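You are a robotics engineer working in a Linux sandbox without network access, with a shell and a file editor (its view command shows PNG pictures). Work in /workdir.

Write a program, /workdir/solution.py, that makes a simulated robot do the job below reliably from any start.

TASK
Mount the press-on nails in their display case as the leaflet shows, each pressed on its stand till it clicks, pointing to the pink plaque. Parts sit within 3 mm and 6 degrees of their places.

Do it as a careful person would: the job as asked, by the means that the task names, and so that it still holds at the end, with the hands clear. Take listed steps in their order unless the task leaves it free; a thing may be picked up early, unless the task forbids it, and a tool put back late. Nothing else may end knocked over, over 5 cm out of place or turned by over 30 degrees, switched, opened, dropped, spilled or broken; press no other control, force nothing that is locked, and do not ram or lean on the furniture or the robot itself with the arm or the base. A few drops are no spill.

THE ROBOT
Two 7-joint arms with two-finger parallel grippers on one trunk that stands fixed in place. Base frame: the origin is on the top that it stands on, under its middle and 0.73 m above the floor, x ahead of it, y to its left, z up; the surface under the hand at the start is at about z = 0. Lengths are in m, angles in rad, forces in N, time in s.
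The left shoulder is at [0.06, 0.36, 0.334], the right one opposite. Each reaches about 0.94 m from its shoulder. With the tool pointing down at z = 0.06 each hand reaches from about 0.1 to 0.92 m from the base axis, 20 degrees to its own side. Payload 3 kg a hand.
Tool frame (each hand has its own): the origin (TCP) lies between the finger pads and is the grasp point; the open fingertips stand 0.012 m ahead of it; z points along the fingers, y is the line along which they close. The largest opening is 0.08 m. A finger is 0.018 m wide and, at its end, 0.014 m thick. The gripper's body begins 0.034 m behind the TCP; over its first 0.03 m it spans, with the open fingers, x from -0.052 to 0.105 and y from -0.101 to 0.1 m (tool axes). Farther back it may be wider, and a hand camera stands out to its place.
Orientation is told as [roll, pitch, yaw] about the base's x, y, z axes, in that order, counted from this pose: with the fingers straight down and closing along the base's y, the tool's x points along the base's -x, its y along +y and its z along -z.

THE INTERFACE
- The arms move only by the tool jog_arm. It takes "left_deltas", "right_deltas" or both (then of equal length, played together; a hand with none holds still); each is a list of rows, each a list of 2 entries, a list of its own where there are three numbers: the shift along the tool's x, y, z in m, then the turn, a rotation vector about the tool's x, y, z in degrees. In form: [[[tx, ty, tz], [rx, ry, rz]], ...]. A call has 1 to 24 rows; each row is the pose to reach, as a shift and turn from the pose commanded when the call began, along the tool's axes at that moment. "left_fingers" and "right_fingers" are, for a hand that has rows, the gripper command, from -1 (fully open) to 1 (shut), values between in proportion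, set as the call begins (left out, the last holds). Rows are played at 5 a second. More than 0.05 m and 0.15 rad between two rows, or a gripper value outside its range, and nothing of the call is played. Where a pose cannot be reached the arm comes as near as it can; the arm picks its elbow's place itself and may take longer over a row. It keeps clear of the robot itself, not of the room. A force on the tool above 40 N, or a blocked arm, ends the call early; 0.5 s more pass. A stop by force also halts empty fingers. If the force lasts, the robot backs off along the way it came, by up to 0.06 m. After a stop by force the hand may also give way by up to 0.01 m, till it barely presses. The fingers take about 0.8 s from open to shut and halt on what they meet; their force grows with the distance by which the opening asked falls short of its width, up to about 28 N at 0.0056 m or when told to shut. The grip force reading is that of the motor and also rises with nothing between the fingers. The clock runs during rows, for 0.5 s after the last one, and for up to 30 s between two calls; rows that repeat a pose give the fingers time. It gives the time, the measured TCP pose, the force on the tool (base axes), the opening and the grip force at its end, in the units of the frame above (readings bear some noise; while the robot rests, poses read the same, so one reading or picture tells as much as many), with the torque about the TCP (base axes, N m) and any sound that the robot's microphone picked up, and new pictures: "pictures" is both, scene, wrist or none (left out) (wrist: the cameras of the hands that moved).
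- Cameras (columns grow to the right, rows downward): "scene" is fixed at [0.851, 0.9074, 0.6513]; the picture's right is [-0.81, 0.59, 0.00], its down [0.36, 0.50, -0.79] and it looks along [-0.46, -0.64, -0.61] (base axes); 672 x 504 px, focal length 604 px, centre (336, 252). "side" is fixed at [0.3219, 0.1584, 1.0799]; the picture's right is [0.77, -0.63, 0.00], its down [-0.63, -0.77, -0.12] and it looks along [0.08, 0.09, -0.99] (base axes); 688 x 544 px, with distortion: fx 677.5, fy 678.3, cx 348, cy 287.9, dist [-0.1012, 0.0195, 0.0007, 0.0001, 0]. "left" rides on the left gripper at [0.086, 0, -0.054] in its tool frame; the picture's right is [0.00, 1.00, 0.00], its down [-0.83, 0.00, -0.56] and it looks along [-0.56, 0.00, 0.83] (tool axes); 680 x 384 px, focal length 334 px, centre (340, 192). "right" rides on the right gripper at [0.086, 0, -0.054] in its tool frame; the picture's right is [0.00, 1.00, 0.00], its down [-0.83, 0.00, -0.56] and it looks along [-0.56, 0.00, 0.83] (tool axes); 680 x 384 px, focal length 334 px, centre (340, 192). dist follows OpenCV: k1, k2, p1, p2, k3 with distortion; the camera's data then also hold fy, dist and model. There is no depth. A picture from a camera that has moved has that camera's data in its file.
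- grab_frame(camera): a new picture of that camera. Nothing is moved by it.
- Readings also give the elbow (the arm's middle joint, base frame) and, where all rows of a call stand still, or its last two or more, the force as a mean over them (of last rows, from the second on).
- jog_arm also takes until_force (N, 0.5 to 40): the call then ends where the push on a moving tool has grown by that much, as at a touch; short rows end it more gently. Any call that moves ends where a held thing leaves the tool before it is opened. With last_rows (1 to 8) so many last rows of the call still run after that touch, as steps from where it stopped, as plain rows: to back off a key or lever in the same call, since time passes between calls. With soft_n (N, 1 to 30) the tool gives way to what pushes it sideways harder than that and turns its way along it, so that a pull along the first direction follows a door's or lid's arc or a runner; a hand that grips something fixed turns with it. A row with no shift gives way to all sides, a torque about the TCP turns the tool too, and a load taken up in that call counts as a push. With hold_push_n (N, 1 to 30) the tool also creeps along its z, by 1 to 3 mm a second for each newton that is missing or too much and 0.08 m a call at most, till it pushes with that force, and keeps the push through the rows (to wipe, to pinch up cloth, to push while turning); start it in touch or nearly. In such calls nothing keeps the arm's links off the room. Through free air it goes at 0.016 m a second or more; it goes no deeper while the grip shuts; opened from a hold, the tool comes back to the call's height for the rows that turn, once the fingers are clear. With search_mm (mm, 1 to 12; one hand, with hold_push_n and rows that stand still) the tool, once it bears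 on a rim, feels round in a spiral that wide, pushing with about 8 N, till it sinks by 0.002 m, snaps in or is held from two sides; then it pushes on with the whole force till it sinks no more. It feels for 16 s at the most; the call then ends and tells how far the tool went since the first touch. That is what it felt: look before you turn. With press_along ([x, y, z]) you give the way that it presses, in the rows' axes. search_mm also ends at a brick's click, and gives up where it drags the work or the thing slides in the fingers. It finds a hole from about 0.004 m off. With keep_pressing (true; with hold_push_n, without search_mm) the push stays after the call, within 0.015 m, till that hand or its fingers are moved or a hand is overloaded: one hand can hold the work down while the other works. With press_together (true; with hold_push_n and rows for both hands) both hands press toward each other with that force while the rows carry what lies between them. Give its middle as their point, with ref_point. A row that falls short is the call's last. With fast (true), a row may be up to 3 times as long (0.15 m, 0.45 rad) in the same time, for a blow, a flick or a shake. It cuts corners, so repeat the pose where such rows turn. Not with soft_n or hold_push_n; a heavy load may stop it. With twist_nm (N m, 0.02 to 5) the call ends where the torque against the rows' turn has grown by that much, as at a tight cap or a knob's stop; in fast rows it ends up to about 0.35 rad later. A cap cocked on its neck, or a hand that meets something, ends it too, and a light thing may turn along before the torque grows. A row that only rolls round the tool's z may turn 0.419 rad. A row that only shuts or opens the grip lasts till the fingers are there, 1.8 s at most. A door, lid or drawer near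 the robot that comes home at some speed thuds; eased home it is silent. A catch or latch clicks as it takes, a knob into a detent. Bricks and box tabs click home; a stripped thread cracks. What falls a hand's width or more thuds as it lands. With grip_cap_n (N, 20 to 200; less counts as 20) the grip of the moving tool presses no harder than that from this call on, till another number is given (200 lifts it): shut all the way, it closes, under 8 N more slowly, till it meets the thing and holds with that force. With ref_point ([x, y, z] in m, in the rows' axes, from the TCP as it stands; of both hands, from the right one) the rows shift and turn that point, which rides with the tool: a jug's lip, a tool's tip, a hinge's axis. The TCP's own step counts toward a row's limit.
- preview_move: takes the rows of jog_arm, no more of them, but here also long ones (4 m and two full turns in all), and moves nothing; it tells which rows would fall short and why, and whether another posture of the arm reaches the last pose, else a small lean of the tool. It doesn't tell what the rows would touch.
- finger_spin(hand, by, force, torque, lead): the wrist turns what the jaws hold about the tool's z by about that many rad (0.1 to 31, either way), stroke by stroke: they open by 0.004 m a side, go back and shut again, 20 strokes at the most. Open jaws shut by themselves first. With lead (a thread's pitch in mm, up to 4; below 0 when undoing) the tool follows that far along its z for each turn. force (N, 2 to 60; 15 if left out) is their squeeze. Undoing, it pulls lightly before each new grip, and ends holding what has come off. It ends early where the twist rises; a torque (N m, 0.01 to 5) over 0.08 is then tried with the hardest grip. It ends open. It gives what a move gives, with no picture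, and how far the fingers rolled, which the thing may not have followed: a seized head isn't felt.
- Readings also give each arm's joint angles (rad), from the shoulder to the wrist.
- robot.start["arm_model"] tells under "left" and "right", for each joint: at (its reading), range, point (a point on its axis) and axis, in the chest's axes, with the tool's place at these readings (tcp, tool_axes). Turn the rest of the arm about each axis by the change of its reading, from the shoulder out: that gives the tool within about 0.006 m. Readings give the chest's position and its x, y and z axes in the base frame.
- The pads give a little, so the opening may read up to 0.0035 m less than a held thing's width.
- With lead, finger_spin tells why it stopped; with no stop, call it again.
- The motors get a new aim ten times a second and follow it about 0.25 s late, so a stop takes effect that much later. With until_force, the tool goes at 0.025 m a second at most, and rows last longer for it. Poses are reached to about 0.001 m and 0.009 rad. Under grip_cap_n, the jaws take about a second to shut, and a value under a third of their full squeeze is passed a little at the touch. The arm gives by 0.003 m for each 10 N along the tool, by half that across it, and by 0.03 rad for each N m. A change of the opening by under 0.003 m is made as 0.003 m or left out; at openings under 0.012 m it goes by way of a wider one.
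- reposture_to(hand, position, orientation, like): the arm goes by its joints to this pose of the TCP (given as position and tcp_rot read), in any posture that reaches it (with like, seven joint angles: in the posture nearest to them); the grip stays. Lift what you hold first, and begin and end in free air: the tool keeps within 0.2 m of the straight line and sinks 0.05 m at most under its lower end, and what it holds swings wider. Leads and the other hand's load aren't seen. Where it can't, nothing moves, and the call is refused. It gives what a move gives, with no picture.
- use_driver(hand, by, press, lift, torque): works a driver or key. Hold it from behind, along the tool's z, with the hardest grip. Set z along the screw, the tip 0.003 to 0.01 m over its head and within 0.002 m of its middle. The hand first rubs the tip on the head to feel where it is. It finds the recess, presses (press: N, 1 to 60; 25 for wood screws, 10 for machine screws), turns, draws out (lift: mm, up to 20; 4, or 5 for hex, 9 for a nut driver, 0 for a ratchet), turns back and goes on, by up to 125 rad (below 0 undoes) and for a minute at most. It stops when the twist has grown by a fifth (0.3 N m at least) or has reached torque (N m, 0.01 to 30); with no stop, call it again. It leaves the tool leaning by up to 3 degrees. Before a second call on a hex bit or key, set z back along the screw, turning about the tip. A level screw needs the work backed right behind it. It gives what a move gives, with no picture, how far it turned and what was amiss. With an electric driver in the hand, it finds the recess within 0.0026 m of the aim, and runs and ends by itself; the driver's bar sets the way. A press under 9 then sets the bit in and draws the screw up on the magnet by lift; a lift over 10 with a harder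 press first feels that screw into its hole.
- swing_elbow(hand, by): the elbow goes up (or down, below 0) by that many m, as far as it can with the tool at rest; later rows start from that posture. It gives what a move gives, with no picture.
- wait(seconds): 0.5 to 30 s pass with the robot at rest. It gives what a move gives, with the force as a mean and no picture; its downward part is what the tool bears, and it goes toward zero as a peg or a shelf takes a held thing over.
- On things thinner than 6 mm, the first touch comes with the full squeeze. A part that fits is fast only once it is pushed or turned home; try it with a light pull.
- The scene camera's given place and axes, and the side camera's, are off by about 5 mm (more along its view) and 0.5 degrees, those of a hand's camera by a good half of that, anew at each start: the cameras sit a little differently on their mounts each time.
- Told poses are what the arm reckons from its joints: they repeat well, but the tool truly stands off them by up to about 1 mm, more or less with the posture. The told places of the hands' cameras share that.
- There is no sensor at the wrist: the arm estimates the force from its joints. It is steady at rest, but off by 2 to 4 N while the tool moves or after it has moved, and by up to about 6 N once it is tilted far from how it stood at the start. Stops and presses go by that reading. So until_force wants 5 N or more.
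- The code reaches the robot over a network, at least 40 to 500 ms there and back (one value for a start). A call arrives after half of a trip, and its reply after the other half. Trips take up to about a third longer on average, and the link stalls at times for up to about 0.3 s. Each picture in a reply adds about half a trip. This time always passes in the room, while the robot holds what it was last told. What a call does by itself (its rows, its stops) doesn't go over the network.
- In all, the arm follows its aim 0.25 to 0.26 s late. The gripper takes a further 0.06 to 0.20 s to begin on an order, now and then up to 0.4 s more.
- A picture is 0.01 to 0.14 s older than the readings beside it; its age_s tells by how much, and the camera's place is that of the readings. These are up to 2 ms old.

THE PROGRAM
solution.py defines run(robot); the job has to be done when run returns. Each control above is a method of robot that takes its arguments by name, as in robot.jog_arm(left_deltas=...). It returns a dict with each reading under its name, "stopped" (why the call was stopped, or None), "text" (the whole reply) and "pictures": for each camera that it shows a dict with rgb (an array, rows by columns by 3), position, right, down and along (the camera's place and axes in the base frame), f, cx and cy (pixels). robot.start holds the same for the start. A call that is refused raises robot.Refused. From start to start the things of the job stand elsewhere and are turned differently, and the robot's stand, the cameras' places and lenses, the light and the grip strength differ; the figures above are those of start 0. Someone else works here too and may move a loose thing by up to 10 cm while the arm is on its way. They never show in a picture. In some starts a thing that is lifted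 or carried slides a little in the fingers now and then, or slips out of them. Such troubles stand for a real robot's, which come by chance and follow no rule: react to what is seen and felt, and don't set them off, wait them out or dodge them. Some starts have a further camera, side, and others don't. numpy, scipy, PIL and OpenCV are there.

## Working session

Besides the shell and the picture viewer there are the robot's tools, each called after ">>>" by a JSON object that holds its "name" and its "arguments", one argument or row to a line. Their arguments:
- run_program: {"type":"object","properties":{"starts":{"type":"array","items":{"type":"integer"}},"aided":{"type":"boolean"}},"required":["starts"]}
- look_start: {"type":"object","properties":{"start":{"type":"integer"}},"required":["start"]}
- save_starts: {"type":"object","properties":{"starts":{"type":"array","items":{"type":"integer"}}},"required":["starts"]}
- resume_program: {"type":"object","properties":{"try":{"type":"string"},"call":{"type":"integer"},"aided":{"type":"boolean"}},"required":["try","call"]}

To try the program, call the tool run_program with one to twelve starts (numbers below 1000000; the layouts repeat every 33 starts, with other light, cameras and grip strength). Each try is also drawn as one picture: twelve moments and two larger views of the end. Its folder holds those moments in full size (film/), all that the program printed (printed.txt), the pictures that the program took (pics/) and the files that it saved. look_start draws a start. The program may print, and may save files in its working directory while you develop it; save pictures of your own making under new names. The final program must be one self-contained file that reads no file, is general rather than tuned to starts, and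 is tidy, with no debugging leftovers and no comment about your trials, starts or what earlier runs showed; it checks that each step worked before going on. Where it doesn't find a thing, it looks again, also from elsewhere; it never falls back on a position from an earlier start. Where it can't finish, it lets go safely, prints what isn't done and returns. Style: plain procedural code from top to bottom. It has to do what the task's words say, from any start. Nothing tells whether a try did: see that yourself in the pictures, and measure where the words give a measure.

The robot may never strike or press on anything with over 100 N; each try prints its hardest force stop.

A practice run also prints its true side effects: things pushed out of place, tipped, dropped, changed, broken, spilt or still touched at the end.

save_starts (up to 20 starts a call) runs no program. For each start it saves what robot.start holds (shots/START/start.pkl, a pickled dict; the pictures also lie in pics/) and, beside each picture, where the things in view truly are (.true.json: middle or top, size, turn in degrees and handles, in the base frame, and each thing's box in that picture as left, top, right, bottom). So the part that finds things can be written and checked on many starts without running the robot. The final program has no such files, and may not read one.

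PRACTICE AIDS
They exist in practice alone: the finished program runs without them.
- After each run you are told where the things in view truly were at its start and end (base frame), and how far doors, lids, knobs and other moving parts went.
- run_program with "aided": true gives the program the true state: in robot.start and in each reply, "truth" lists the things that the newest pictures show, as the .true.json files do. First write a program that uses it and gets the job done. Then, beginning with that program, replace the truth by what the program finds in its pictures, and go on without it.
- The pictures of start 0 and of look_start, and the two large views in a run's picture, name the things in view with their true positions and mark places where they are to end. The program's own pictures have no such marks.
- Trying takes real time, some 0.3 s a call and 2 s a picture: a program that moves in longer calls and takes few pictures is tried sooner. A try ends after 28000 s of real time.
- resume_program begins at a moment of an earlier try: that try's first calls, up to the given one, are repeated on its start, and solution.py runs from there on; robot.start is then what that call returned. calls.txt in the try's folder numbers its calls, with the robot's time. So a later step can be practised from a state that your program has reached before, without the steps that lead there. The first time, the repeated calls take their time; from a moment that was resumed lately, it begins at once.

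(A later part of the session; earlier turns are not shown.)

```bash
cd /workdir && cat src/f_find.py | grep -v "^ *log("
```

```text
# ---------------------------------------------------------------- finding things

CLOSE_FIT = (10, 6, 4, 3, 2, 2, 2)


def look(hand):
    return make_view(act("grab_frame", camera=hand)["pictures"][hand], hand)


def view_from(hand, target, distance, leans=(0.59, 0.4, 0.2), yaws=np.arange(0, 6.2, math.pi / 6)):
    """Look at a point from the handiest posture; gives a list with that view, or an empty one."""
    held = state["held"]
    planes, options = solids(without(state["things"], held and held["name"])), []
    for yaw in yaws:
        for rank, lean in enumerate(leans):
            tool = at(*target, yaw, lean) @ DOWNWARD @ at(*-placed(CAMERA, (0, 0, distance)))
            if ball_gap([tool], carried_balls(hand), planes) > 0.02:
                options += [(cost + 0.4 * rank + 0.15 * np.linalg.norm(joints - joints_of(hand)), joints)
                            for joints, cost in zip(*usable_postures(hand, tool, planes))]
    if not options:
        return []
    travel(hand, min(options, key=lambda option: option[0])[1])
    return [look(hand)]


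def learn_camera(hand):
    """Look at the fingers at several openings, over the table."""
    for along in (0.65, 0.4, 0.15):
        if hand in state["calibrated"] or state["held"]:
            return
        views = view_from(hand, room_point(along * (1 if hand == state["near"] else 0.6), 0.05), 0.44)
        for opening in (0.012, 0.03):
            set_fingers(hand, opening)
            views.append(look(hand))
        state["mount"][hand] = CAMERA
        if calibrate(hand, views) > 0.4:
            state["calibrated"].add(hand)
        set_fingers(hand, 0.08)


def looking_hand():
    """The hand to look with, its camera ready."""
    hand = state["held"]["hand"] if state["held"] else state["near"]
    learn_camera(hand)
    if not state["held"] and width_of(hand) < 0.07:
        set_fingers(hand, 0.08)
    return hand


def looks_of(name):
    """A thing's shape as it shows close up: the cover's rim, a stand down to its hole, the base with what is in it."""
    if name == "cover":
        return COVER_RIM
    if name in STANDS and name in state["placed"]:
        return [part("gold", rings((0.011, 0.0075)))] + shape_of(name)[1:]
    if name != "base":
        return shape_of(name)
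    inside = without(state["placed"], "cover")
    holes = [hole for index, hole in enumerate(shape_of(name)[3:]) if stand_in(index) is None]
    return shape_of(name)[:3] + holes + [part(tint, placed(place, points)) for other, place in inside.items()
                                         for tint, points, _ in looks_of(other)]


def stand_in(index):
    """The stand that is seated in a hole."""
    seated = [name for name, place in state["placed"].items() if name in STANDS and apart(place, seat(index)) < 0.01]
    return seated[0] if seated else None


def note(name, pose):
    """Take down where a thing is; what is set in the base goes with it."""
    state["things"][name] = pose
    if name == "base":
        state["things"].update({other: pose @ place for other, place in state["placed"].items()})


def play_of(name, pose, shift):
    """How far a resting thing may be from where it is thought to be, as shifts and turns in its own axes."""
    if name in STANDS:
        return [shift, shift, 0.0005, 0, 0, 0] if is_upright(pose) else [0.001, shift, shift, 40 * shift, 0.05, 0]
    if name in NAILS:
        return [shift, shift, 0.0005, 0.003, 0.003, 30 * shift]
    if is_on_side(pose):
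        return [shift, 0.0005, shift, 0.002, 5 * shift, 0.002]
    return [shift, shift, 0.0005, 0.002, 0.002, 5 * shift]


def rivals(name, pose):
    """The poses for which this one is easily taken."""
    if name in NAILS and not is_perched(pose):
        return turned(pose, 2) + turned(pose @ at(pitch=math.pi), 2)
    if name in STANDS and not is_upright(pose) and pose[2, 3] > 0.023:
        return [pose, at(z=-0.004) @ pose @ at(pitch=-0.35)]
    return turned(pose, 2 if name in ("leaflet", *NAILS) else 1)


def guesses(name, views, middle, radius):
    """The likely poses of a thing near a point, in all the ways in which it may rest."""
    things, fell = state["things"], name in state["last seen"]
    shape = shape_of(name) + COVER_RIM if name == "cover" else looks_of(name)
    rests = [at(z=ON_RIB if name in NAILS else 0)]
    if name in NAILS and fell:
        rests += [at(z=0.003), at(z=0.071)]
    if name in STANDS and fell:
        rests += [LYING, at(z=0.016) @ LYING]
    if name == "cover" and fell:
        rests += TOPPLED
    found = [(score, pose, rest) for rest in rests for pose, score in search(views, shape, rest, middle, radius)]
    if name == "cover":
        found = [entry for entry in found if entry[2] is max(found, key=lambda entry: entry[0])[2]]
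    ground = solids({other: things[other] for other in ("leaflet", "base", "rack", "cover") if other in things})
    places = [place for _, names, place in steps_left() if name in names and name != "cover"]
    poses = [things["base"] @ place for place in places if fell and "base" in things]
    for score, pose, rest in found:
        if score > max(0.18, 0.7 * max(entry[0] for entry in found)):
            if is_on_rib(pose) and (not fell or "rack" in things and apart(pose, things["rack"]) < 0.085):
                poses.append(pose)
            if fell and name in NAILS + STANDS:
                floor = floor_under(placed(pose, (0, 0, 0.015 * (name in STANDS))) + (0, 0, 0.04), ground)
                height = 0.003 if name in NAILS else 0 if is_upright(pose) else LYING[2, 3]
                poses.append(at(z=floor + height - pose[2, 3]) @ pose)
            elif name not in NAILS:
                poses += turned(pose, 2 if name == "base" else 1)
    return poses


def uncluttered(name, views):
    """The views without the things that could be taken for this one or that hide it."""
    others = ["leaflet"] + (["base"] if name == "cover" else [*STANDS] if name in STANDS else [])
    others += [other for other in NAILS + STANDS if is_held(other)]
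    views = hiding(views, *(other for other in others if other != name))
    for view, rib in itertools.product(views, free_ribs() if name == "white" and "rack" in state["things"] else ()):
        blank_out(view, placed(state["things"]["rack"] @ rib, RIB * (0.6, 0.9, 1)))
    return views


def shows_pattern(name, view, pose):
    """Only a nail's top side has a pattern; the green one's is a thin stripe, which from afar merely makes it paler."""
    middle = [[x * width_across(name) * np.interp(y, (-0.012, -0.004), (0.05, 0.25)), y, 0.002]
              for y in np.linspace(-0.012, 0.01, 23) for x in np.linspace(-1, 1, 7)]
    greenness = np.log((view["rgb"][..., 1] + 4) / (view["rgb"][..., 0] + 4))
    plain = np.maximum(greenness, view["tints"]["table"]) if name == "green" else view["tints"][shape_of(name)[0][0]]
    return np.percentile(sample(plain, project(view, placed(pose, middle))[None]), 8) < 0.25


def mistakes(name, pose):
    """How often a thing was thought to be at this place and wasn't."""
    return min(2, sum(other == name and apart(pose, place) < 0.012 for other, place in state["mistaken"]))


def doubt(name):
    """A thing doesn't seem to be where it was thought to be."""
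    if name in NAILS and is_on_rib(state["things"][name]):
        forget("rack")
    elif has_fallen(name):
        state["mistaken"].append((name, state["things"][name]))
    forget(name)


def best_fit(name, views, shape, poses, shift, reaches):
    """Fit a thing from several poses and their rivals; gives the best agreement and its pose."""
    fits = [fit(views, shape, guess, play_of(name, guess, shift), reaches)
            for pose in poses for guess in rivals(name, pose)]
    fits = [(agreement(views, shape, pose) - 0.1 * mistakes(name, pose), pose) for pose in fits]
    fits.sort(key=lambda entry: -entry[0])
    if not fits:
        return 0, None
    share, best = fits[0]
    if name in NAILS and not is_perched(best):
        face_up = all(shows_pattern(name, view, best) for view in views)
        best = next((pose for _, pose in fits if (pose[2, 2] > 0) == face_up and apart(pose, best) < 0.01), best)
    return share, best


def find(name, views, middle, radius):
    """Look for a thing near a point in views from above."""
    things, views = state["things"], uncluttered(name, views)
    if name in STANDS and name not in state["last seen"]:
        views = hiding(views, "rack")
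    least = 0.35 if name == "white" and name in state["last seen"] else 0.2
    shift, reaches = (0.03, (60, 40, 40, 25, 25, 12, 8, 5, 3)) if name == "leaflet" else (0.006, (12, 8, 5, 3, 3))
    share, pose = best_fit(name, views, looks_of(name), guesses(name, views, middle, radius), shift, reaches)
    if share > least:
        before = state["last seen"].get(name, pose)
        if name in ("rack", "cover") and is_upright(pose):
            pose = min(turned(pose, 2), key=lambda same: difference(same, before))
        elif name in NAILS and name not in state["ribs"]:
            state["ribs"][name] = min(RIBS, key=lambda rib: apart(things["rack"] @ rib, pose))
        note(name, pose)
        things.update({nail: pose @ inverse(before) @ things[nail] for nail in riders(name)})
        state["home"][name] = pose @ inverse(before) @ state["home"].get(name, before)


def missing():
    return [name for name in ("leaflet", "base", "rack", "cover", *STANDS, *NAILS) if name not in state["things"]]


def survey(hand, offset):
    """Look over the whole table for the things whose places aren't known."""
    things, views = state["things"], []
    for along, inward in ((0.68, -0.07), (0.68, 0.18), (0.4, 0.18), (0.12, 0.18), (0.12, -0.07), (0.4, -0.07)):
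        views += view_from(hand, room_point(along + offset[0], inward + offset[1]), 0.44)
    if "leaflet" not in things:
        facing = math.atan2(state["inward"][1], state["inward"][0]) + np.array([0, -0.3, 0.3])
        views += view_from(hand, room_point(0.45 + offset[0], 0.42, 0.1), 0.5, (0, -0.2, 0.2), facing)
    for name in missing():
        if name == "leaflet":
            find(name, views, room_point(0.45, 0.45), 0.25)
        elif name not in NAILS or name in state["last seen"]:
            find(name, views, room_point(0.42, 0.08), 0.56)
        elif "rack" in things:
            find(name, views, things["rack"][:3, 3], 0.09)


def find_nearby(name):
    """Look for a thing round the place where it was last seen."""
    middle = state["last seen"][name][:3, 3] * (1, 1, 0)
    views = views_round(middle, 0.3)
    if views:
        find(name, views, middle, 0.2)


def find_missing():
    """Look for what isn't known, at last everywhere and from other sides; what has strayed gets a second look."""
    things, lost = state["things"], [name for name in missing() if name in state["last seen"]]
    for name in lost:
        find_nearby(name)
    for offset in ((0, 0), (0.1, -0.07), (-0.1, 0.05)):
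        if missing():
            survey(looking_hand(), offset)
    for name in lost:
        if name in things and has_fallen(name) and apart(things[name], state["last seen"][name]) > 0.06:
            state["last seen"][name] = things.pop(name)
            find_nearby(name)
            if name not in things:
                state["mistaken"].append((name, state["last seen"][name]))
    if missing():
        raise Trouble("can't find the " + ", ".join(missing()))


def confirm(name, views):
    """Fit a thing anew to one close view or two; raises Trouble if it isn't there."""
    if not views:
        raise Trouble(f"there is no way to look at the {name}")
    views, guess, shape = uncluttered(name, views), state["things"][name], looks_of(name)
    shift, reaches = 0.004 / len(views), (20, 12, 8, 5, 3, 3, 2, 2, 2)[2 * len(views) - 2:]
    share, pose = best_fit(name, views, shape, [guess], shift, reaches)
    if name == "base" and len(views) == 1:
        rival_share, rival = best_fit(name, views, shape, [guess @ at(PITCH), guess @ at(-PITCH)], shift, reaches)
        pose = rival if rival_share > share + 0.12 else pose
    share = agreement(views[-1:], shape[2:] if name == "cover" and len(views) > 1 else shape, pose)
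    hard_to_see = name in state["last seen"] or is_held("cover") or "cover" in state["placed"]
    if share < (0.28 if not hard_to_see else 0.11 if name == "base" else 0.15):
        doubt(name)
        raise Trouble(f"the {name} isn't where it was")
    note(name, pose)
    return pose


def sits_askew(name, view, guess, level_share):
    """Whether the held nail fits the picture better when it is tilted about its edges."""
    edge = at(0, 0.002, -0.003)
    shape = [part(tint, placed(inverse(edge), points)) for tint, points, _ in shape_of(name)]
    play = [0.0003, 0.001, 0.001, 0.15, 0.15, 0.05]
    fits = [fit([view], shape, guess @ edge @ at(pitch=pitch, roll=roll), play, CLOSE_FIT)
            for pitch, roll in ((0, 0), (0.3, 0), (-0.3, 0), (0, 0.3), (0, -0.3))]
    shares = [agreement([view], shape, pose) for pose in fits]
    tilt = np.linalg.norm(between(guess, fits[np.argmax(shares)])[3:5])
    return max(shares) > max(level_share + 0.04, 0.38) and tilt > 0.2


def check_hold(view):
    """See how the held thing sits in the fingers, where it may have slid or swung unless it is held by its ends."""
    held, view = state["held"], dict(view, open=view["open nearby"])
    name, guess = held["name"], view["tool"] @ inverse(held["as taken"])
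    if by_ends(name, held["hold"]):
        return
    play = ([0.0003, 0.0002, 0.003, 0.005, 0.005, 0] if name in STANDS else
            [0.003, 0.0003, 0.003, 0.002, 0.05, 0.005] if name == "cover" else
            [0.0003, 0.0008, 0.002, 0.02, 0.01, 0.05])
    fits = [fit([view], looks_of(name), at(z=-sunk) @ guess, play, CLOSE_FIT) for sunk in (0, 0.005, 0.01, 0.015)]
    shares = [agreement([view], looks_of(name), pose) for pose in fits]
    pose = fits[np.argmax(shares - 0.03 * np.arange(4))]
    changed = abs(view["width"] - held["width"]) > 0.00045
    unlike = max(shares) < 0.12 and name != "white" and not is_perched(held["rest"])
    if name in NAILS and state["askew"][name] < 2 and (changed or unlike or sits_askew(name, view, guess, max(shares))):
        state["askew"][name] += 1
        held["tries"] = 0
        raise Trouble(f"the {name} nail sits askew in the fingers")
    if max(shares) > 0.25 and (name == "cover" or pose[2, 3] < guess[2, 3] + 0.0012):
        held["hold"] = inverse(pose) @ view["tool"]
        state["things"][name] = pose
    elif name == "cover":
        raise Trouble("the cover has shifted in the fingers")


def views_round(point, distance):
    """Two views of a point from above, from different sides."""
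    hand, aside = looking_hand(), 0.2 * distance * state["along"]
    return view_from(hand, point + aside, distance) + view_from(hand, point - aside, distance)


def views_across(point, distance):
    """Slanting views from the base's front and back, in which the nails stand out against the table."""
    hand, yaws = looking_hand(), yaw_of(state["things"]["base"]) + np.array([0, 0.4, -0.4, 0.8, -0.8])
    views = [view for side in (1, -1)
             for view in view_from(hand, point, distance, (-0.2, 0, 0.2), yaws + side * math.pi / 2)]
    return views or views_round(point, distance)


def fit_placed(name, views):
    """How clearly the pictures show a part near where it was set, its pose, and whether that is its place."""
    expected, shape = state["things"][name], shape_of(name) if name == "cover" else looks_of(name)
    spin = 0.3 if name in NAILS else 0 if name in STANDS else 0.1
    pose = fit(views, shape, expected, [0.003, 0.003, 0.0003, 0.005, 0.005, spin], CLOSE_FIT)
    share, off = agreement(views, shape, pose), between(expected, pose)
    straight = abs(off[5]) < min(0.1, 0.05 + 0.015 * state["turns"][name] + (name not in state["clicked"]))
    return share, pose, share > (0.1 if name == "cover" else 0.22) and np.linalg.norm(off[:2]) < 0.003 and straight


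def check_placed(name, views):
    """Make sure that a part sits in its place; in case of doubt, look again from close by."""
    first = fit_placed(name, views)
    if first[2]:
        return
    views = (views_across if name in NAILS else views_round)(state["things"][name][:3, 3], 0.2)
    confirm("base", views)
    second = fit_placed(name, views)
    if not second[2]:
        forget(name)
        share, pose, _ = max(first, second, key=lambda found: found[0])
        if share > (0.22 if name in state["clicked"] else 0.28 if name in NAILS else 0.4):
            note(name, pose)
        raise Trouble(f"the {name} isn't in its place")


def inspect_base():
    """Make sure that everything that was set in the base is still there."""
    views = views_round(placed(state["things"]["base"], (0, 0, 0.03)), 0.26)
    confirm("base", views)
    for index, nail in enumerate(NAILS):
        if stand_in(index):
            check_placed(nail if nail in state["placed"] else stand_in(index), views)
    state["inspected"] = True
```

>>> {"name": "run_program", "arguments": {
  "starts": [700,701,702,703,704,705,706,707,708,709,710,711],
  "aided": false
}}

```text
start 700: the program ran to its end; ended at 808 s after 461 calls; force stops 0; side effects: none; picture: runs/065_start700/film.png
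truly, at the start (base frame, m): nail display base middle [0.325, 0.171, 0.011], turned -135.0 degrees; nail stand middle [0.449, 0.081, 0.023], turned 114.0 degrees; nail stand middle [0.273, 0.378, 0.023], turned 35.0 degrees; nail stand middle [0.311, 0.024, 0.023], turned 9.0 degrees; nail stand middle [0.248, 0.221, 0.023], turned 1.0 degrees; nail stand middle [0.238, 0.325, 0.023], turned -152.0 degrees; clear cover middle [0.486, 0.208, 0.034], turned -137.0 degrees; red nail tip middle [0.223, -0.046, 0.03], turned -124.0 degrees; blue nail tip middle [0.114, -0.047, 0.03], turned -124.0 degrees; white nail tip middle [0.162, 0.017, 0.03], turned 56.0 degrees; purple nail tip middle [0.201, -0.085, 0.03], turned 56.0 degrees; green nail tip middle [0.136, -0.014, 0.031], turned -124.0 degrees; leaflet middle [0.627, -0.019, 0.133], turned -134.0 degrees
truly, at the end (base frame, m): nail display base middle [0.327, 0.173, 0.011], turned -135.0 degrees; nail stand middle [0.328, 0.173, 0.037], turned 18.0 degrees; nail stand middle [0.274, 0.119, 0.037], turned -37.0 degrees; nail stand middle [0.354, 0.199, 0.037], turned 124.0 degrees; nail stand middle [0.381, 0.227, 0.037], turned 32.0 degrees; nail stand middle [0.301, 0.146, 0.037], turned 133.0 degrees; clear cover middle [0.328, 0.173, 0.048], turned -135.0 degrees; red nail tip middle [0.38, 0.228, 0.058], turned -136.0 degrees; blue nail tip middle [0.352, 0.201, 0.058], turned -136.0 degrees; white nail tip middle [0.326, 0.174, 0.058], turned -136.0 degrees; purple nail tip middle [0.3, 0.147, 0.058], turned -137.0 degrees; green nail tip middle [0.273, 0.12, 0.058], turned -134.0 degrees; nail drying block middle [0.181, -0.084, 0.016], turned -100.0 degrees; leaflet middle [0.627, -0.019, 0.133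], turned -134.0 degrees
white nail: the white nail sits askew in the fingers
white nail: the white isn't in its place

start 701: the program ran to its end; ended at 992 s after 434 calls; force stops 1, the hardest at 40 N; side effects: none; picture: runs/065_start701/film.png
truly, at the start (base frame, m): nail display base middle [0.36, -0.245, 0.011], turned 134.0 degrees; nail stand middle [0.182, -0.271, 0.023], turned -33.0 degrees; nail stand middle [0.114, -0.247, 0.023], turned 135.0 degrees; nail stand middle [0.34, -0.408, 0.023], turned -157.0 degrees; nail stand middle [0.274, -0.302, 0.023], turned 112.0 degrees; nail stand middle [0.438, -0.08, 0.023], turned -60.0 degrees; clear cover middle [0.427, -0.158, 0.034], turned -44.0 degrees; red nail tip middle [0.565, -0.339, 0.03], turned -36.0 degrees; blue nail tip middle [0.563, -0.449, 0.03], turned -36.0 degrees; white nail tip middle [0.5, -0.399, 0.03], turned 144.0 degrees; purple nail tip middle [0.603, -0.362, 0.03], turned 144.0 degrees; green nail tip middle [0.531, -0.425, 0.031], turned -36.0 degrees; leaflet middle [0.588, 0.096, 0.133], turned -42.0 degrees; nail drying block middle [0.561, -0.383, 0.016], turned -36.0 degrees
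truly, at the end (base frame, m): nail display base middle [0.36, -0.246, 0.011], turned 134.0 degrees; nail stand middle [0.334, -0.219, 0.037], turned 86.0 degrees; nail stand middle [0.306, -0.192, 0.037], turned 166.0 degrees; nail stand middle [0.36, -0.246, 0.037], turned -66.0 degrees; nail stand middle [0.413, -0.3, 0.037], turned -87.0 degrees; nail stand middle [0.387, -0.274, 0.037], turned 75.0 degrees; clear cover middle [0.36, -0.246, 0.048], turned 134.0 degrees; red nail tip middle [0.415, -0.299, 0.058], turned 133.0 degrees; blue nail tip middle [0.388, -0.272, 0.058], turned 134.0 degrees; white nail tip middle [0.362, -0.245, 0.058], turned 134.0 degrees; purple nail tip middle [0.335, -0.218, 0.058], turned 135.0 degrees; green nail tip middle [0.308, -0.191, 0.058], turned 135.0 degrees; nail drying block middle [0.561, -0.383, 0.016], turned -36.0 degrees; leaflet middle [0.588, 0.096, 0.133], turned -42.0 degrees

start 702: the program ran to its end; ended at 1003 s after 528 calls; force stops 0; side effects: none; picture: runs/065_start702/film.png
truly, at the start (base frame, m): nail display base middle [0.325, -0.249, 0.011], turned -44.0 degrees; nail stand middle [0.233, -0.089, 0.023], turned 157.0 degrees; nail stand middle [0.079, -0.046, 0.023], turned -63.0 degrees; nail stand middle [0.293, -0.423, 0.023], turned -162.0 degrees; nail stand middle [0.384, -0.191, 0.023], turned 81.0 degrees; nail stand middle [0.352, -0.106, 0.023], turned 143.0 degrees; clear cover middle [0.153, -0.266, 0.034], turned -56.0 degrees; red nail tip middle [0.504, -0.326, 0.03], turned -43.0 degrees; blue nail tip middle [0.487, -0.434, 0.03], turned -43.0 degrees; white nail tip middle [0.431, -0.377, 0.03], turned 137.0 degrees; purple nail tip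 middle [0.538, -0.353, 0.03], turned 137.0 degrees; green nail tip middle [0.458, -0.407, 0.031], turned -43.0 degrees; leaflet middle [0.65, -0.076, 0.133], turned -44.0 degrees; nail drying block middle [0.494, -0.369, 0.016], turned -43.0 degrees; nail polish bottle middle [1.036, -0.301, 0.037], turned -59.0 degrees
truly, at the end (base frame, m): nail display base middle [0.324, -0.249, 0.011], turned -44.0 degrees; nail stand middle [0.324, -0.249, 0.037], turned 128.0 degrees; nail stand middle [0.378, -0.302, 0.037], turned -15.0 degrees; nail stand middle [0.352, -0.275, 0.037], turned 170.0 degrees; nail stand middle [0.27, -0.196, 0.037], turned 172.0 degrees; nail stand middle [0.297, -0.222, 0.037], turned 159.0 degrees; clear cover middle [0.324, -0.248, 0.048], turned -44.0 degrees; red nail tip middle [0.269, -0.197, 0.058], turned -44.0 degrees; blue nail tip middle [0.296, -0.224, 0.058], turned -44.0 degrees; white nail tip middle [0.323, -0.25, 0.058], turned -44.0 degrees; purple nail tip middle [0.351, -0.277, 0.058], turned -43.0 degrees; green nail tip middle [0.377, -0.303, 0.058], turned -42.0 degrees; nail drying block middle [0.494, -0.369, 0.016], turned -43.0 degrees; leaflet middle [0.65, -0.076, 0.133], turned -44.0 degrees
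white nail: the white nail sits askew in the fingers
white nail: the white doesn't go in
white nail: the white doesn't go in
purple nail: the purple nail sits askew in the fingers
purple nail: the purple slipped out of the fingers

start 703: the program ran to its end; ended at 930 s after 484 calls; force stops 1, the hardest at 40 N; side effects: none; picture: runs/065_start703/film.png
truly, at the start (base frame, m): nail display base middle [0.335, 0.227, 0.011], turned -142.0 degrees; nail stand middle [0.38, 0.43, 0.023], turned -101.0 degrees; nail stand middle [0.422, 0.347, 0.023], turned 30.0 degrees; nail stand middle [0.538, 0.453, 0.023], turned 38.0 degrees; nail stand middle [0.589, 0.326, 0.023], turned -153.0 degrees; nail stand middle [0.484, 0.084, 0.023], turned -94.0 degrees; clear cover middle [0.63, 0.277, 0.034], turned -132.0 degrees; red nail tip middle [0.301, -0.035, 0.03], turned -120.0 degrees; blue nail tip middle [0.192, -0.043, 0.03], turned -120.0 degrees; white nail tip middle [0.236, 0.024, 0.03], turned 60.0 degrees; purple nail tip middle [0.282, -0.075, 0.03], turned 60.0 degrees; green nail tip middle [0.212, -0.009, 0.031], turned -120.0 degrees; leaflet middle [0.591, -0.036, 0.133], turned -144.0 degrees
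truly, at the end (base frame, m): nail display base middle [0.336, 0.228, 0.011], turned -143.0 degrees; nail stand middle [0.337, 0.228, 0.037], turned -109.0 degrees; nail stand middle [0.397, 0.274, 0.037], turned 52.0 degrees; nail stand middle [0.276, 0.182, 0.037], turned -84.0 degrees; nail stand middle [0.306, 0.206, 0.037], turned 3.0 degrees; nail stand middle [0.366, 0.251, 0.037], turned -39.0 degrees; clear cover middle [0.336, 0.227, 0.048], turned -143.0 degrees; red nail tip middle [0.396, 0.276, 0.058], turned -141.0 degrees; blue nail tip middle [0.365, 0.253, 0.058], turned -142.0 degrees; white nail tip middle [0.336, 0.229, 0.058], turned -141.0 degrees; purple nail tip middle [0.305, 0.207, 0.058], turned -144.0 degrees; green nail tip middle [0.275, 0.184, 0.058], turned -143.0 degrees; nail drying block middle [0.257, -0.035, 0.016], turned -120.0 degrees; nail polish bottle middle [0.265, -0.47, 0.037], turned -149.0 degrees; leaflet middle [0.591, -0.036, 0.133], turned -144.0 degrees; nail polish bottle middle [0.209, -0.576, 0.037], turned -128.0 degrees
red nail: the red nail sits askew in the fingers
white nail: the white nail sits askew in the fingers
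green nail: the green isn't in its place
cover: the cover isn't where it was

start 704: the program ran to its end; ended at 1525 s after 940 calls; force stops 0; side effects: none; picture: runs/065_start704/film.png
truly, at the start (base frame, m): nail display base middle [0.232, -0.148, 0.011], turned -77.0 degrees; nail stand middle [0.293, -0.415, 0.023], turned -27.0 degrees; nail stand middle [0.331, 0.018, 0.023], turned 30.0 degrees; nail stand middle [0.439, -0.096, 0.023], turned 106.0 degrees; nail stand middle [0.379, -0.309, 0.023], turned 164.0 degrees; nail stand middle [0.388, -0.24, 0.023], turned 121.0 degrees; clear cover middle [0.552, -0.237, 0.034], turned -43.0 degrees; red nail tip middle [0.46, -0.396, 0.03], turned -61.0 degrees; blue nail tip middle [0.412, -0.494, 0.03], turned -61.0 degrees; white nail tip middle [0.376, -0.423, 0.03], turned 119.0 degrees; purple nail tip middle [0.485, -0.432, 0.03], turned 119.0 degrees; green nail tip middle [0.393, -0.459, 0.031], turned -61.0 degrees; leaflet middle [0.652, -0.049, 0.133], turned -40.0 degrees; nail drying block middle [0.438, -0.434, 0.016], turned -61.0 degrees
truly, at the end (base frame, m): nail display base middle [0.262, -0.121, 0.011], turned -65.0 degrees; nail stand middle [0.294, -0.19, 0.037], turned -137.0 degrees; nail stand middle [0.229, -0.053, 0.037], turned -170.0 degrees; nail stand middle [0.246, -0.087, 0.037], turned 107.0 degrees; nail stand middle [0.278, -0.156, 0.037], turned -143.0 degrees; nail stand middle [0.262, -0.122, 0.037], turned 12.0 degrees; clear cover middle [0.636, -0.338, 0.034], turned -43.0 degrees; red nail tip middle [0.228, -0.054, 0.058], turned -64.0 degrees; blue nail tip middle [0.244, -0.088, 0.058], turned -65.0 degrees; white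 nail tip middle [0.26, -0.123, 0.058], turned -66.0 degrees; purple nail tip middle [0.276, -0.157, 0.058], turned -63.0 degrees; green nail tip middle [0.433, -0.453, 0.017], turned -109.0 degrees; nail polish bottle middle [0.371, 0.414, 0.037], turned -41.0 degrees; nail polish bottle middle [0.265, 0.47, 0.037], turned -37.0 degrees; leaflet middle [0.652, -0.049, 0.133], turned -40.0 degrees; nail drying block middle [0.457, -0.409, 0.016], turned -44.0 degrees
blue nail: the blue nail sits askew in the fingers
blue nail: the blue isn't in its place
purple nail: the purple slipped out of the fingers
purple nail: the purple slipped out of the fingers
purple nail: the purple isn't where it was
purple nail: the left hand fell short: stopped in row 5 (left hand): the force on the tool changed by as much as was asked; the commanded pose now lies on the row's line, as far along as the tool got
purple nail: the left hand fell short: stopped in row 6 (left hand): the force on the tool changed by as much as was asked; the commanded pose now lies on the row's line, as far along as the tool got
purple nail: the right hand fell short: stopped in row 5 (right hand): the force on the tool changed by as much as was asked; the commanded pose now lies on the row's line, as far along as the tool got
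purple nail: the left hand fell short: stopped in row 7 (left hand): the force on the tool changed by as much as was asked; the commanded pose now lies on the row's line, as far along as the tool got
purple nail: the left hand fell short: stopped in row 7 (left hand): the force on the tool changed by as much as was asked; the commanded pose now lies on the row's line, as far along as the tool got
green nail: the green isn't where it was
green nail: the green is out of reach
green nail: the green is out of reach
green nail: the green is out of reach
green nail: the green is out of reach
green nail: the green is out of reach
green nail: the green is out of reach
green nail: the green is out of reach
green nail: the green is out of reach
green nail: the green is out of reach
green nail: the green is out of reach
green nail: the green is out of reach
green nail: the green is out of reach
green nail: the green is out of reach
green nail: the green is out of reach
green nail: the green is out of reach
green nail: the green is out of reach
green nail: the green is out of reach
green nail: the green is out of reach
green nail: the green is out of reach
green nail: the green is out of reach
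green nail: the green is out of reach
green nail: the green is out of reach
green nail: the green is out of reach
Not done: green nail, cover

start 705: the program ran to its end; ended at 747 s after 403 calls; force stops 0; side effects: none; picture: runs/065_start705/film.png
truly, at the start (base frame, m): nail display base middle [0.398, 0.62, 0.011], turned 175.0 degrees; nail stand middle [0.219, 0.361, 0.023], turned 152.0 degrees; nail stand middle [0.226, 0.427, 0.023], turned 16.0 degrees; nail stand middle [0.508, 0.242, 0.023], turned 175.0 degrees; nail stand middle [0.344, 0.448, 0.023], turned -110.0 degrees; nail stand middle [0.454, 0.081, 0.023], turned 54.0 degrees; clear cover middle [0.348, 0.243, 0.034], turned -107.0 degrees; red nail tip middle [0.304, 0.031, 0.03], turned -136.0 degrees; blue nail tip middle [0.197, 0.052, 0.03], turned -136.0 degrees; white nail tip middle [0.257, 0.105, 0.03], turned 44.0 degrees; purple nail tip middle [0.275, -0.002, 0.03], turned 44.0 degrees; green nail tip middle [0.225, 0.08, 0.031], turned -136.0 degrees; leaflet middle [0.576, -0.017, 0.133], turned -127.0 degrees; nail drying block middle [0.262, 0.043, 0.016], turned -136.0 degrees
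truly, at the end (base frame, m): nail display base middle [0.398, 0.62, 0.011], turned 175.0 degrees; nail stand middle [0.323, 0.627, 0.037], turned -128.0 degrees; nail stand middle [0.361, 0.623, 0.037], turned 104.0 degrees; nail stand middle [0.474, 0.613, 0.037], turned -129.0 degrees; nail stand middle [0.399, 0.62, 0.037], turned 4.0 degrees; nail stand middle [0.436, 0.616, 0.037], turned -55.0 degrees; clear cover middle [0.398, 0.62, 0.048], turned -5.0 degrees; red nail tip middle [0.474, 0.615, 0.058], turned 175.0 degrees; blue nail tip middle [0.437, 0.618, 0.058], turned 174.0 degrees; white nail tip middle [0.399, 0.622, 0.058], turned 176.0 degrees; purple nail tip middle [0.361, 0.625, 0.058], turned 175.0 degrees; green nail tip middle [0.323, 0.629, 0.058], turned 175.0 degrees; nail polish bottle middle [0.265, -0.4, 0.037], turned -149.0 degrees; nail polish bottle middle [0.209, -0.506, 0.037], turned -128.0 degrees
blue nail: the blue nail sits askew in the fingers
green nail: the green isn't in its place

start 706: the program ran to its end; ended at 709 s after 411 calls; force stops 0; side effects: none; picture: runs/065_start706/film.png
truly, at the start (base frame, m): nail display base middle [0.346, 0.247, 0.011], turned -136.0 degrees; nail stand middle [0.494, 0.365, 0.023], turned -130.0 degrees; nail stand middle [0.238, 0.283, 0.023], turned 176.0 degrees; nail stand middle [0.545, 0.406, 0.023], turned 39.0 degrees; nail stand middle [0.301, 0.329, 0.023], turned 111.0 degrees; nail stand middle [0.352, 0.362, 0.023], turned -56.0 degrees; clear cover middle [0.502, 0.195, 0.034], turned 64.0 degrees; red nail tip middle [0.144, 0.127, 0.03], turned -156.0 degrees; blue nail tip middle [0.052, 0.185, 0.03], turned -156.0 degrees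; white nail tip middle [0.126, 0.214, 0.03], turned 24.0 degrees; purple nail tip middle [0.106, 0.107, 0.03], turned 24.0 degrees; green nail tip middle [0.088, 0.201, 0.031], turned -156.0 degrees; leaflet middle [0.607, 0.016, 0.133], turned -137.0 degrees
truly, at the end (base frame, m): nail display base middle [0.349, 0.25, 0.011], turned -136.0 degrees; nail stand middle [0.294, 0.198, 0.037], turned 79.0 degrees; nail stand middle [0.349, 0.25, 0.037], turned 115.0 degrees; nail stand middle [0.321, 0.224, 0.037], turned -83.0 degrees; nail stand middle [0.376, 0.276, 0.037], turned 121.0 degrees; nail stand middle [0.404, 0.303, 0.037], turned 17.0 degrees; clear cover middle [0.349, 0.25, 0.048], turned -136.0 degrees; red nail tip middle [0.403, 0.304, 0.058], turned -135.0 degrees; blue nail tip middle [0.375, 0.277, 0.058], turned -136.0 degrees; white nail tip middle [0.348, 0.252, 0.058], turned -137.0 degrees; purple nail tip middle [0.32, 0.225, 0.058], turned -135.0 degrees; green nail tip middle [0.293, 0.199, 0.058], turned -136.0 degrees; nail drying block middle [0.138, 0.126, 0.016], turned 180.0 degrees; leaflet middle [0.607, 0.016, 0.133], turned -137.0 degrees
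blue nail: the blue isn't in its place

start 707: the program ran to its end; ended at 853 s after 427 calls; force stops 0; side effects: none; picture: runs/065_start707/film.png
truly, at the start (base frame, m): nail display base middle [0.343, 0.179, 0.011], turned 48.0 degrees; nail stand middle [0.513, 0.278, 0.023], turned -30.0 degrees; nail stand middle [0.381, 0.356, 0.023], turned 75.0 degrees; nail stand middle [0.443, 0.436, 0.023], turned 158.0 degrees; nail stand middle [0.312, 0.324, 0.023], turned -103.0 degrees; nail stand middle [0.501, 0.418, 0.023], turned -94.0 degrees; clear cover middle [0.53, 0.148, 0.034], turned 55.0 degrees; red nail tip middle [0.213, 0.029, 0.03], turned -139.0 degrees; blue nail tip middle [0.107, 0.057, 0.03], turned -139.0 degrees; white nail tip middle [0.17, 0.106, 0.03], turned 41.0 degrees; purple nail tip middle [0.182, -0.002, 0.03], turned 41.0 degrees; green nail tip middle [0.137, 0.083, 0.031], turned -139.0 degrees; leaflet middle [0.665, 0.055, 0.133], turned -135.0 degrees
truly, at the end (base frame, m): nail display base middle [0.342, 0.177, 0.011], turned 48.0 degrees; nail stand middle [0.343, 0.177, 0.037], turned -175.0 degrees; nail stand middle [0.317, 0.149, 0.037], turned -102.0 degrees; nail stand middle [0.368, 0.205, 0.037], turned 85.0 degrees; nail stand middle [0.291, 0.121, 0.037], turned -115.0 degrees; nail stand middle [0.394, 0.233, 0.037], turned -6.0 degrees; clear cover middle [0.342, 0.177, 0.048], turned 48.0 degrees; red nail tip middle [0.293, 0.12, 0.058], turned 48.0 degrees; blue nail tip middle [0.318, 0.148, 0.058], turned 48.0 degrees; white nail tip middle [0.344, 0.176, 0.058], turned 48.0 degrees; purple nail tip middle [0.369, 0.204, 0.058], turned 47.0 degrees; green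 nail tip middle [0.395, 0.232, 0.058], turned 48.0 degrees; nail drying block middle [0.211, 0.042, 0.016], turned -151.0 degrees; leaflet middle [0.665, 0.055, 0.133], turned -135.0 degrees
white nail: the white nail sits askew in the fingers
white nail: the white doesn't go in

start 708: the program ran to its end; ended at 717 s after 397 calls; force stops 0; side effects: none; picture: runs/065_start708/film.png
truly, at the start (base frame, m): nail display base middle [0.365, -0.272, 0.011], turned 24.0 degrees; nail stand middle [0.202, -0.326, 0.023], turned -154.0 degrees; nail stand middle [0.205, -0.083, 0.023], turned -158.0 degrees; nail stand middle [0.512, -0.201, 0.023], turned -75.0 degrees; nail stand middle [0.153, -0.167, 0.023], turned -20.0 degrees; nail stand middle [0.124, -0.237, 0.023], turned -74.0 degrees; clear cover middle [0.304, -0.118, 0.034], turned 56.0 degrees; red nail tip middle [0.575, -0.303, 0.03], turned -35.0 degrees; blue nail tip middle [0.574, -0.413, 0.03], turned -35.0 degrees; white nail tip middle [0.511, -0.364, 0.03], turned 145.0 degrees; purple nail tip middle [0.613, -0.326, 0.03], turned 145.0 degrees; green nail tip middle [0.542, -0.39, 0.031], turned -35.0 degrees; leaflet middle [0.579, 0.036, 0.133], turned -36.0 degrees; nail drying block middle [0.571, -0.347, 0.016], turned -35.0 degrees
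truly, at the end (base frame, m): nail display base middle [0.391, -0.246, 0.011], turned 49.0 degrees; nail stand middle [0.417, -0.218, 0.037], turned -152.0 degrees; nail stand middle [0.391, -0.246, 0.037], turned -78.0 degrees; nail stand middle [0.341, -0.304, 0.037], turned 64.0 degrees; nail stand middle [0.366, -0.275, 0.037], turned -16.0 degrees; nail stand middle [0.441, -0.189, 0.037], turned -117.0 degrees; clear cover middle [0.391, -0.247, 0.048], turned 49.0 degrees; red nail tip middle [0.342, -0.305, 0.058], turned 49.0 degrees; blue nail tip middle [0.367, -0.276, 0.058], turned 48.0 degrees; white nail tip middle [0.392, -0.247, 0.058], turned 50.0 degrees; purple nail tip middle [0.418, -0.219, 0.058], turned 51.0 degrees; green nail tip middle [0.443, -0.191, 0.058], turned 49.0 degrees; nail drying block middle [0.571, -0.347, 0.016], turned -35.0 degrees; leaflet middle [0.579, 0.036, 0.133], turned -36.0 degrees

start 709: the program ran to its end; ended at 1441 s after 684 calls; force stops 0; side effects: none; picture: runs/065_start709/film.png
truly, at the start (base frame, m): nail display base middle [0.363, -0.196, 0.011], turned -127.0 degrees; nail stand middle [0.22, -0.172, 0.023], turned -147.0 degrees; nail stand middle [0.311, -0.107, 0.023], turned -79.0 degrees; nail stand middle [0.123, -0.06, 0.023], turned 92.0 degrees; nail stand middle [0.169, -0.324, 0.023], turned 39.0 degrees; nail stand middle [0.092, -0.114, 0.023], turned -102.0 degrees; clear cover middle [0.588, -0.258, 0.034], turned -41.0 degrees; red nail tip middle [0.475, -0.438, 0.03], turned -59.0 degrees; blue nail tip middle [0.429, -0.537, 0.03], turned -59.0 degrees; white nail tip middle [0.391, -0.467, 0.03], turned 121.0 degrees; purple nail tip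 middle [0.5, -0.474, 0.03], turned 121.0 degrees; green nail tip middle [0.409, -0.503, 0.031], turned -59.0 degrees; leaflet middle [0.618, 0.033, 0.133], turned -54.0 degrees; nail drying block middle [0.453, -0.476, 0.016], turned -59.0 degrees
truly, at the end (base frame, m): nail display base middle [0.364, -0.195, 0.011], turned -127.0 degrees; nail stand middle [0.388, -0.165, 0.037], turned 130.0 degrees; nail stand middle [0.411, -0.135, 0.037], turned -74.0 degrees; nail stand middle [0.365, -0.195, 0.037], turned -65.0 degrees; nail stand middle [0.318, -0.256, 0.037], turned -162.0 degrees; nail stand middle [0.342, -0.225, 0.037], turned 15.0 degrees; clear cover middle [0.365, -0.195, 0.048], turned -127.0 degrees; red nail tip middle [0.41, -0.134, 0.058], turned -127.0 degrees; blue nail tip middle [0.387, -0.164, 0.058], turned -127.0 degrees; white nail tip middle [0.363, -0.194, 0.058], turned -127.0 degrees; purple nail tip middle [0.34, -0.224, 0.058], turned -127.0 degrees; green nail tip middle [0.317, -0.255, 0.058], turned -128.0 degrees; leaflet middle [0.618, 0.033, 0.133], turned -54.0 degrees; nail drying block middle [0.453, -0.476, 0.016], turned -59.0 degrees
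stand in hole 5: the stand 3 slipped out of the fingers
stand in hole 5: the stand 3 slipped out of the fingers
stand in hole 5: the stand 3 slipped out of the fingers
purple nail: the purple nail sits askew in the fingers
purple nail: the purple doesn't go in
purple nail: the purple doesn't go in
purple nail: the purple isn't in its place

start 710: the program ran to its end; ended at 696 s after 387 calls; force stops 0; side effects: none; picture: runs/065_start710/film.png
truly, at the start (base frame, m): nail display base middle [0.431, 0.36, 0.011], turned 139.0 degrees; nail stand middle [0.256, 0.307, 0.023], turned 56.0 degrees; nail stand middle [0.503, 0.548, 0.023], turned -152.0 degrees; nail stand middle [0.25, 0.244, 0.023], turned 61.0 degrees; nail stand middle [0.464, 0.064, 0.023], turned 128.0 degrees; nail stand middle [0.366, 0.146, 0.023], turned -38.0 degrees; clear cover middle [0.623, 0.246, 0.034], turned -153.0 degrees; red nail tip middle [0.154, 0.096, 0.03], turned -154.0 degrees; blue nail tip middle [0.058, 0.149, 0.03], turned -154.0 degrees; white nail tip middle [0.132, 0.181, 0.03], turned 26.0 degrees; purple nail tip middle [0.116, 0.073, 0.03], turned 26.0 degrees; green nail tip middle [0.094, 0.166, 0.031], turned -154.0 degrees; leaflet middle [0.61, -0.038, 0.133], turned -140.0 degrees
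truly, at the end (base frame, m): nail display base middle [0.432, 0.32, 0.011], turned 139.0 degrees; nail stand middle [0.374, 0.371, 0.037], turned 46.0 degrees; nail stand middle [0.432, 0.321, 0.037], turned -88.0 degrees; nail stand middle [0.46, 0.295, 0.037], turned 79.0 degrees; nail stand middle [0.403, 0.345, 0.037], turned -63.0 degrees; nail stand middle [0.489, 0.27, 0.037], turned -50.0 degrees; clear cover middle [0.432, 0.32, 0.048], turned 139.0 degrees; red nail tip middle [0.49, 0.272, 0.058], turned 138.0 degrees; blue nail tip middle [0.461, 0.296, 0.058], turned 138.0 degrees; white nail tip middle [0.433, 0.322, 0.058], turned 139.0 degrees; purple nail tip middle [0.404, 0.347, 0.058], turned 140.0 degrees; green nail tip middle [0.376, 0.372, 0.058], turned 139.0 degrees; nail polish bottle middle [0.265, -0.47, 0.037], turned -149.0 degrees; nail drying block middle [0.158, 0.121, 0.016], turned -130.0 degrees; leaflet middle [0.61, -0.038, 0.133], turned -140.0 degrees; nail polish bottle middle [0.209, -0.576, 0.037], turned -128.0 degrees

start 711: the program ran to its end; ended at 2578 s after 1386 calls; force stops 2, the hardest at 65 N; side effects: none; picture: runs/065_start711/film.png
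truly, at the start (base frame, m): nail display base middle [0.253, -0.256, 0.011], turned 134.0 degrees; nail stand middle [0.414, -0.22, 0.023], turned -145.0 degrees; nail stand middle [0.331, -0.213, 0.023], turned -21.0 degrees; nail stand middle [0.218, -0.401, 0.023], turned 120.0 degrees; nail stand middle [0.027, -0.183, 0.023], turned 121.0 degrees; nail stand middle [0.2, -0.05, 0.023], turned -9.0 degrees; clear cover middle [0.538, -0.205, 0.034], turned -36.0 degrees; red nail tip middle [0.485, -0.333, 0.03], turned -55.0 degrees; blue nail tip middle [0.447, -0.436, 0.03], turned -55.0 degrees; white nail tip middle [0.404, -0.368, 0.03], turned 125.0 degrees; purple nail tip middle [0.513, -0.367, 0.03], turned 125.0 degrees; green nail tip middle [0.424, -0.403, 0.031], turned -55.0 degrees; leaflet middle [0.585, -0.008, 0.133], turned -47.0 degrees; nail drying block middle [0.466, -0.373, 0.016], turned -55.0 degrees
truly, at the end (base frame, m): nail display base middle [0.272, -0.227, 0.011], turned 113.0 degrees; nail stand middle [0.288, -0.262, 0.037], turned -58.0 degrees; nail stand middle [0.303, -0.297, 0.037], turned -85.0 degrees; nail stand middle [0.242, -0.157, 0.037], turned -168.0 degrees; nail stand middle [0.258, -0.193, 0.037], turned -10.0 degrees; nail stand middle [0.272, -0.228, 0.037], turned 179.0 degrees; clear cover middle [0.538, -0.205, 0.034], turned -36.0 degrees; red nail tip middle [0.305, -0.296, 0.058], turned 113.0 degrees; blue nail tip middle [0.289, -0.262, 0.058], turned 113.0 degrees; white nail tip middle [0.274, -0.227, 0.058], turned 113.0 degrees; purple nail tip middle [0.259, -0.192, 0.058], turned 113.0 degrees; green nail tip middle [0.259, -0.175, 0.025], turned 29.0 degrees; nail drying block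 middle [0.467, -0.333, 0.016], turned -79.0 degrees; nail polish bottle middle [0.371, 0.414, 0.037], turned -41.0 degrees; nail polish bottle middle [0.265, 0.47, 0.037], turned -37.0 degrees; leaflet middle [0.585, -0.008, 0.133], turned -47.0 degrees
red nail: the red doesn't go in
red nail: the red doesn't go in
red nail: the red isn't in its place
green nail: the left hand fell short: out of reach
green nail: the green isn't in its place
green nail: the green isn't in its place
green nail: the fingers didn't get the green
green nail: the left hand fell short: stopped in row 3 (left hand): the force on the tool changed by as much as was asked; the commanded pose now lies on the row's line, as far along as the tool got
green nail: the blue isn't in its place
green nail: the right hand fell short: stopped in row 6 (right hand): the force on the tool changed by as much as was asked; the commanded pose now lies on the row's line, as far along as the tool got
green nail: the green isn't in its place
green nail: the fingers didn't get the green
green nail: the fingers didn't get the green
green nail: the green isn't in its place
green nail: the stand 4 isn't in its place
stand in hole 5: the stand 4 slipped out of the fingers
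green nail: the left hand fell short: out of reach
green nail: the green isn't where it was
green nail: the green is out of reach
Not done: green nail, cover
```

View /workdir/runs/065_start704/film.png

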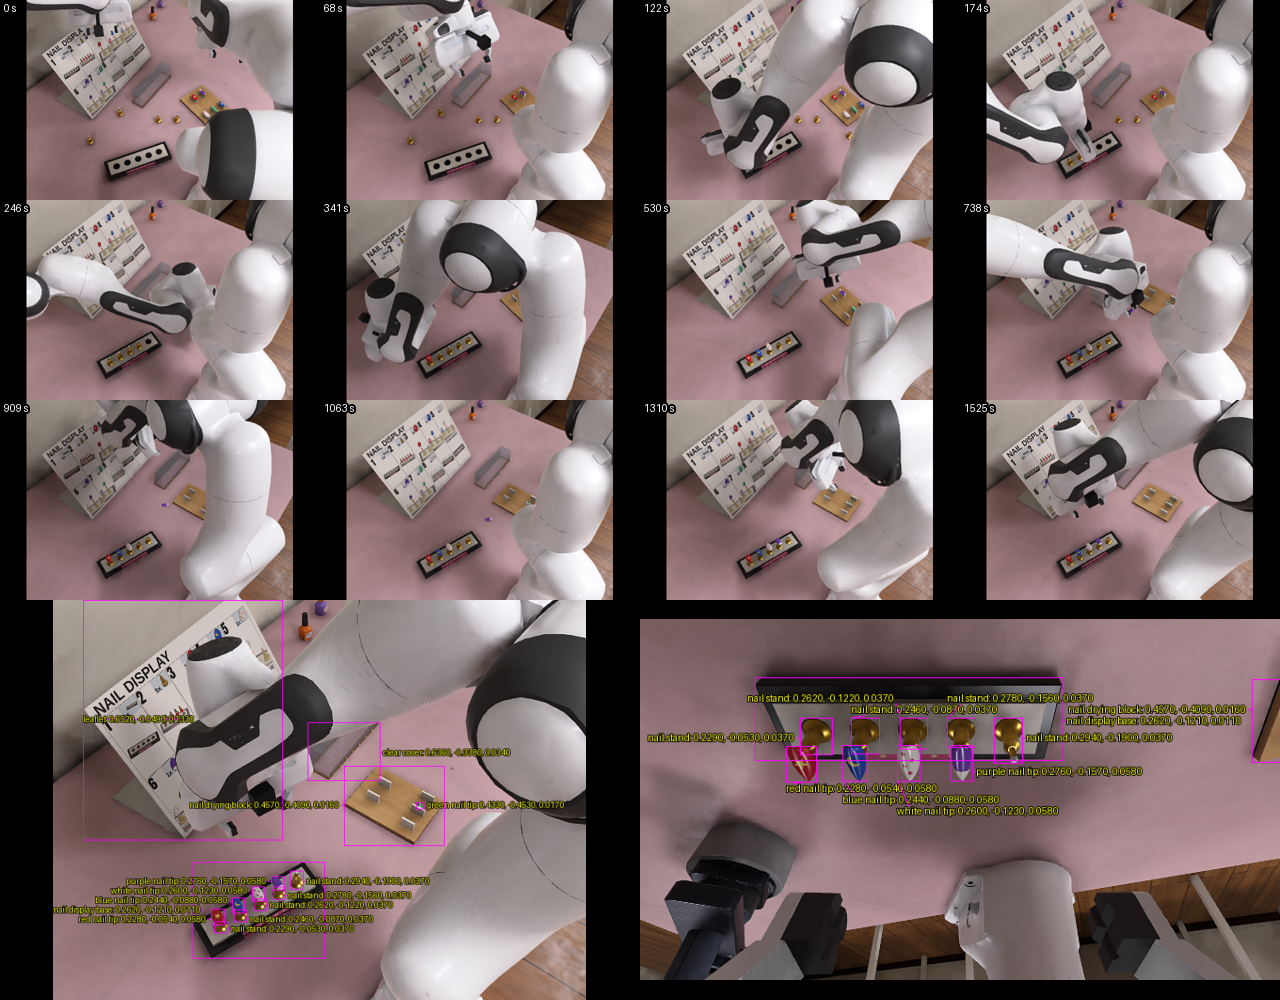

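```bash
cd /workdir; cp solution.py old/solution_065.py; ls runs/065_start704 runs/065_start704/pics | head -20; ls runs/065_start704/pics | wc -l; tail -5 runs/065_start704/calls.txt | cut -c1-250; cat dev/pv.py dev/rv.py | head -80
```

```text
runs/065_start704:
calls.txt
film
film.png
pics
printed.txt
solution.py

runs/065_start704/pics:
000_left.json
000_left.png
000_right.json
000_right.png
000_scene.json
000_scene.png
000_side.json
000_side.png
006_right.json
006_right.png
008_right.json
618
935 1516.1 s reposture_to
936 1516.2 s grab_frame
937 1521.3 s reposture_to
938 1521.3 s grab_frame
939 1524.8 s jog_arm
# pv.py run k... : crops around the hand of logged pictures (k = picture number as in the log)
from rv import *
r=Run(sys.argv[1]); ims=[]; Z=float(os.environ.get('Z',1.5)); B=[int(x) for x in os.environ.get('B','190,110,300,240').split(',')]
for k in map(int,sys.argv[2:]):
    v=r.view(k-1); th=state['things']; items=[(looks_of(n),th[n]) for n in th if n in os.environ.get('N','').split(',')]
    ims.append(draw(v,items,B,Z))
    if os.environ.get('T'): ims.append(cv2.resize(tint_pic(v)[B[1]:B[1]+B[3],B[0]:B[0]+B[2]],None,fx=Z,fy=Z))
n=int(os.environ.get('C',3)); ims+=[0*ims[0]]*(-len(ims)%n)
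cv2.imwrite('/tmp/v.png',np.vstack([np.hstack(ims[i:i+n]) for i in range(0,len(ims),n)]))
# replay of logged views
from off import *
import os
def log(*a,**k): pass
class Run:
    def __init__(s,name):
        s.d='/workdir/runs/'+name; s.recs=pickle.load(open(s.d+'/views.pkl','rb'))
        s.files=sorted((f for f in glob.glob(s.d+'/pics/*.png') if '/000_' not in f),key=lambda f:int(f.split('/')[-1].split('_')[0])); s.log=open(s.d+'/log.txt').read().split('\n')
        s.after={}; k=None
        for l in s.log:
            m=re.match(r'\d+ picture (\d+)',l)
            if m: k=int(m[1])-1; s.after[k]=[]
            elif l.startswith('#') and k is not None: s.after[k].append(l[2:])
    def load(s,k):
        r=s.recs[k]; setup([r]); state.update(pickle.loads(pickle.dumps({x:r[x] for x in ('things','placed','held','mount','table tint','reading')}))); state['last seen']=dict(r.get('last seen',{}))
        x=next(x for x in s.recs if all(n in x['things'] for n in NAILS+('rack',))); state['ribs']={n:v for n,v in ribs_from(x['things']).items() if n in r['things'] or n in state['last seen']}
        return r
    def view(s,k):
        r=s.load(k); v=make_view(load_pic(s.files[k]),r['hand']); v['hand']=r['hand']; v['truth']=r['truth']; return v
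    def where(s,pat): return [k for k,a in s.after.items() if any(re.search(pat,l) for l in a)]
def runs(pat): return [Run(os.path.basename(d)) for d in sorted(glob.glob('/workdir/runs/'+pat)) if os.path.exists(d+'/views.pkl')]
def short(t): return TRUE.get(t['name']) or (t['name'].split()[0] if 'tip' in t['name'] else 'stand' if t['name']=='nail stand' else t['name'])
def truth_of(v,name,pose):
    c=pose[:3,3] if name in NAILS else placed(pose,(points_of(name).min(0)+points_of(name).max(0))/2)
    ts=[t for t in v['truth'] or [] if short(t)==name.split()[0]]
    if not ts: return None,None
    t=min(ts,key=lambda t:np.linalg.norm(c-t['centre'])); return t,1000*(c-t['centre'])
def in_tool(v,e):
    t=v['tool']; x=t[:2,0]/np.linalg.norm(t[:2,0]); return np.array([e[:2]@x,e[:2]@t[:2,1],e[2]])
```

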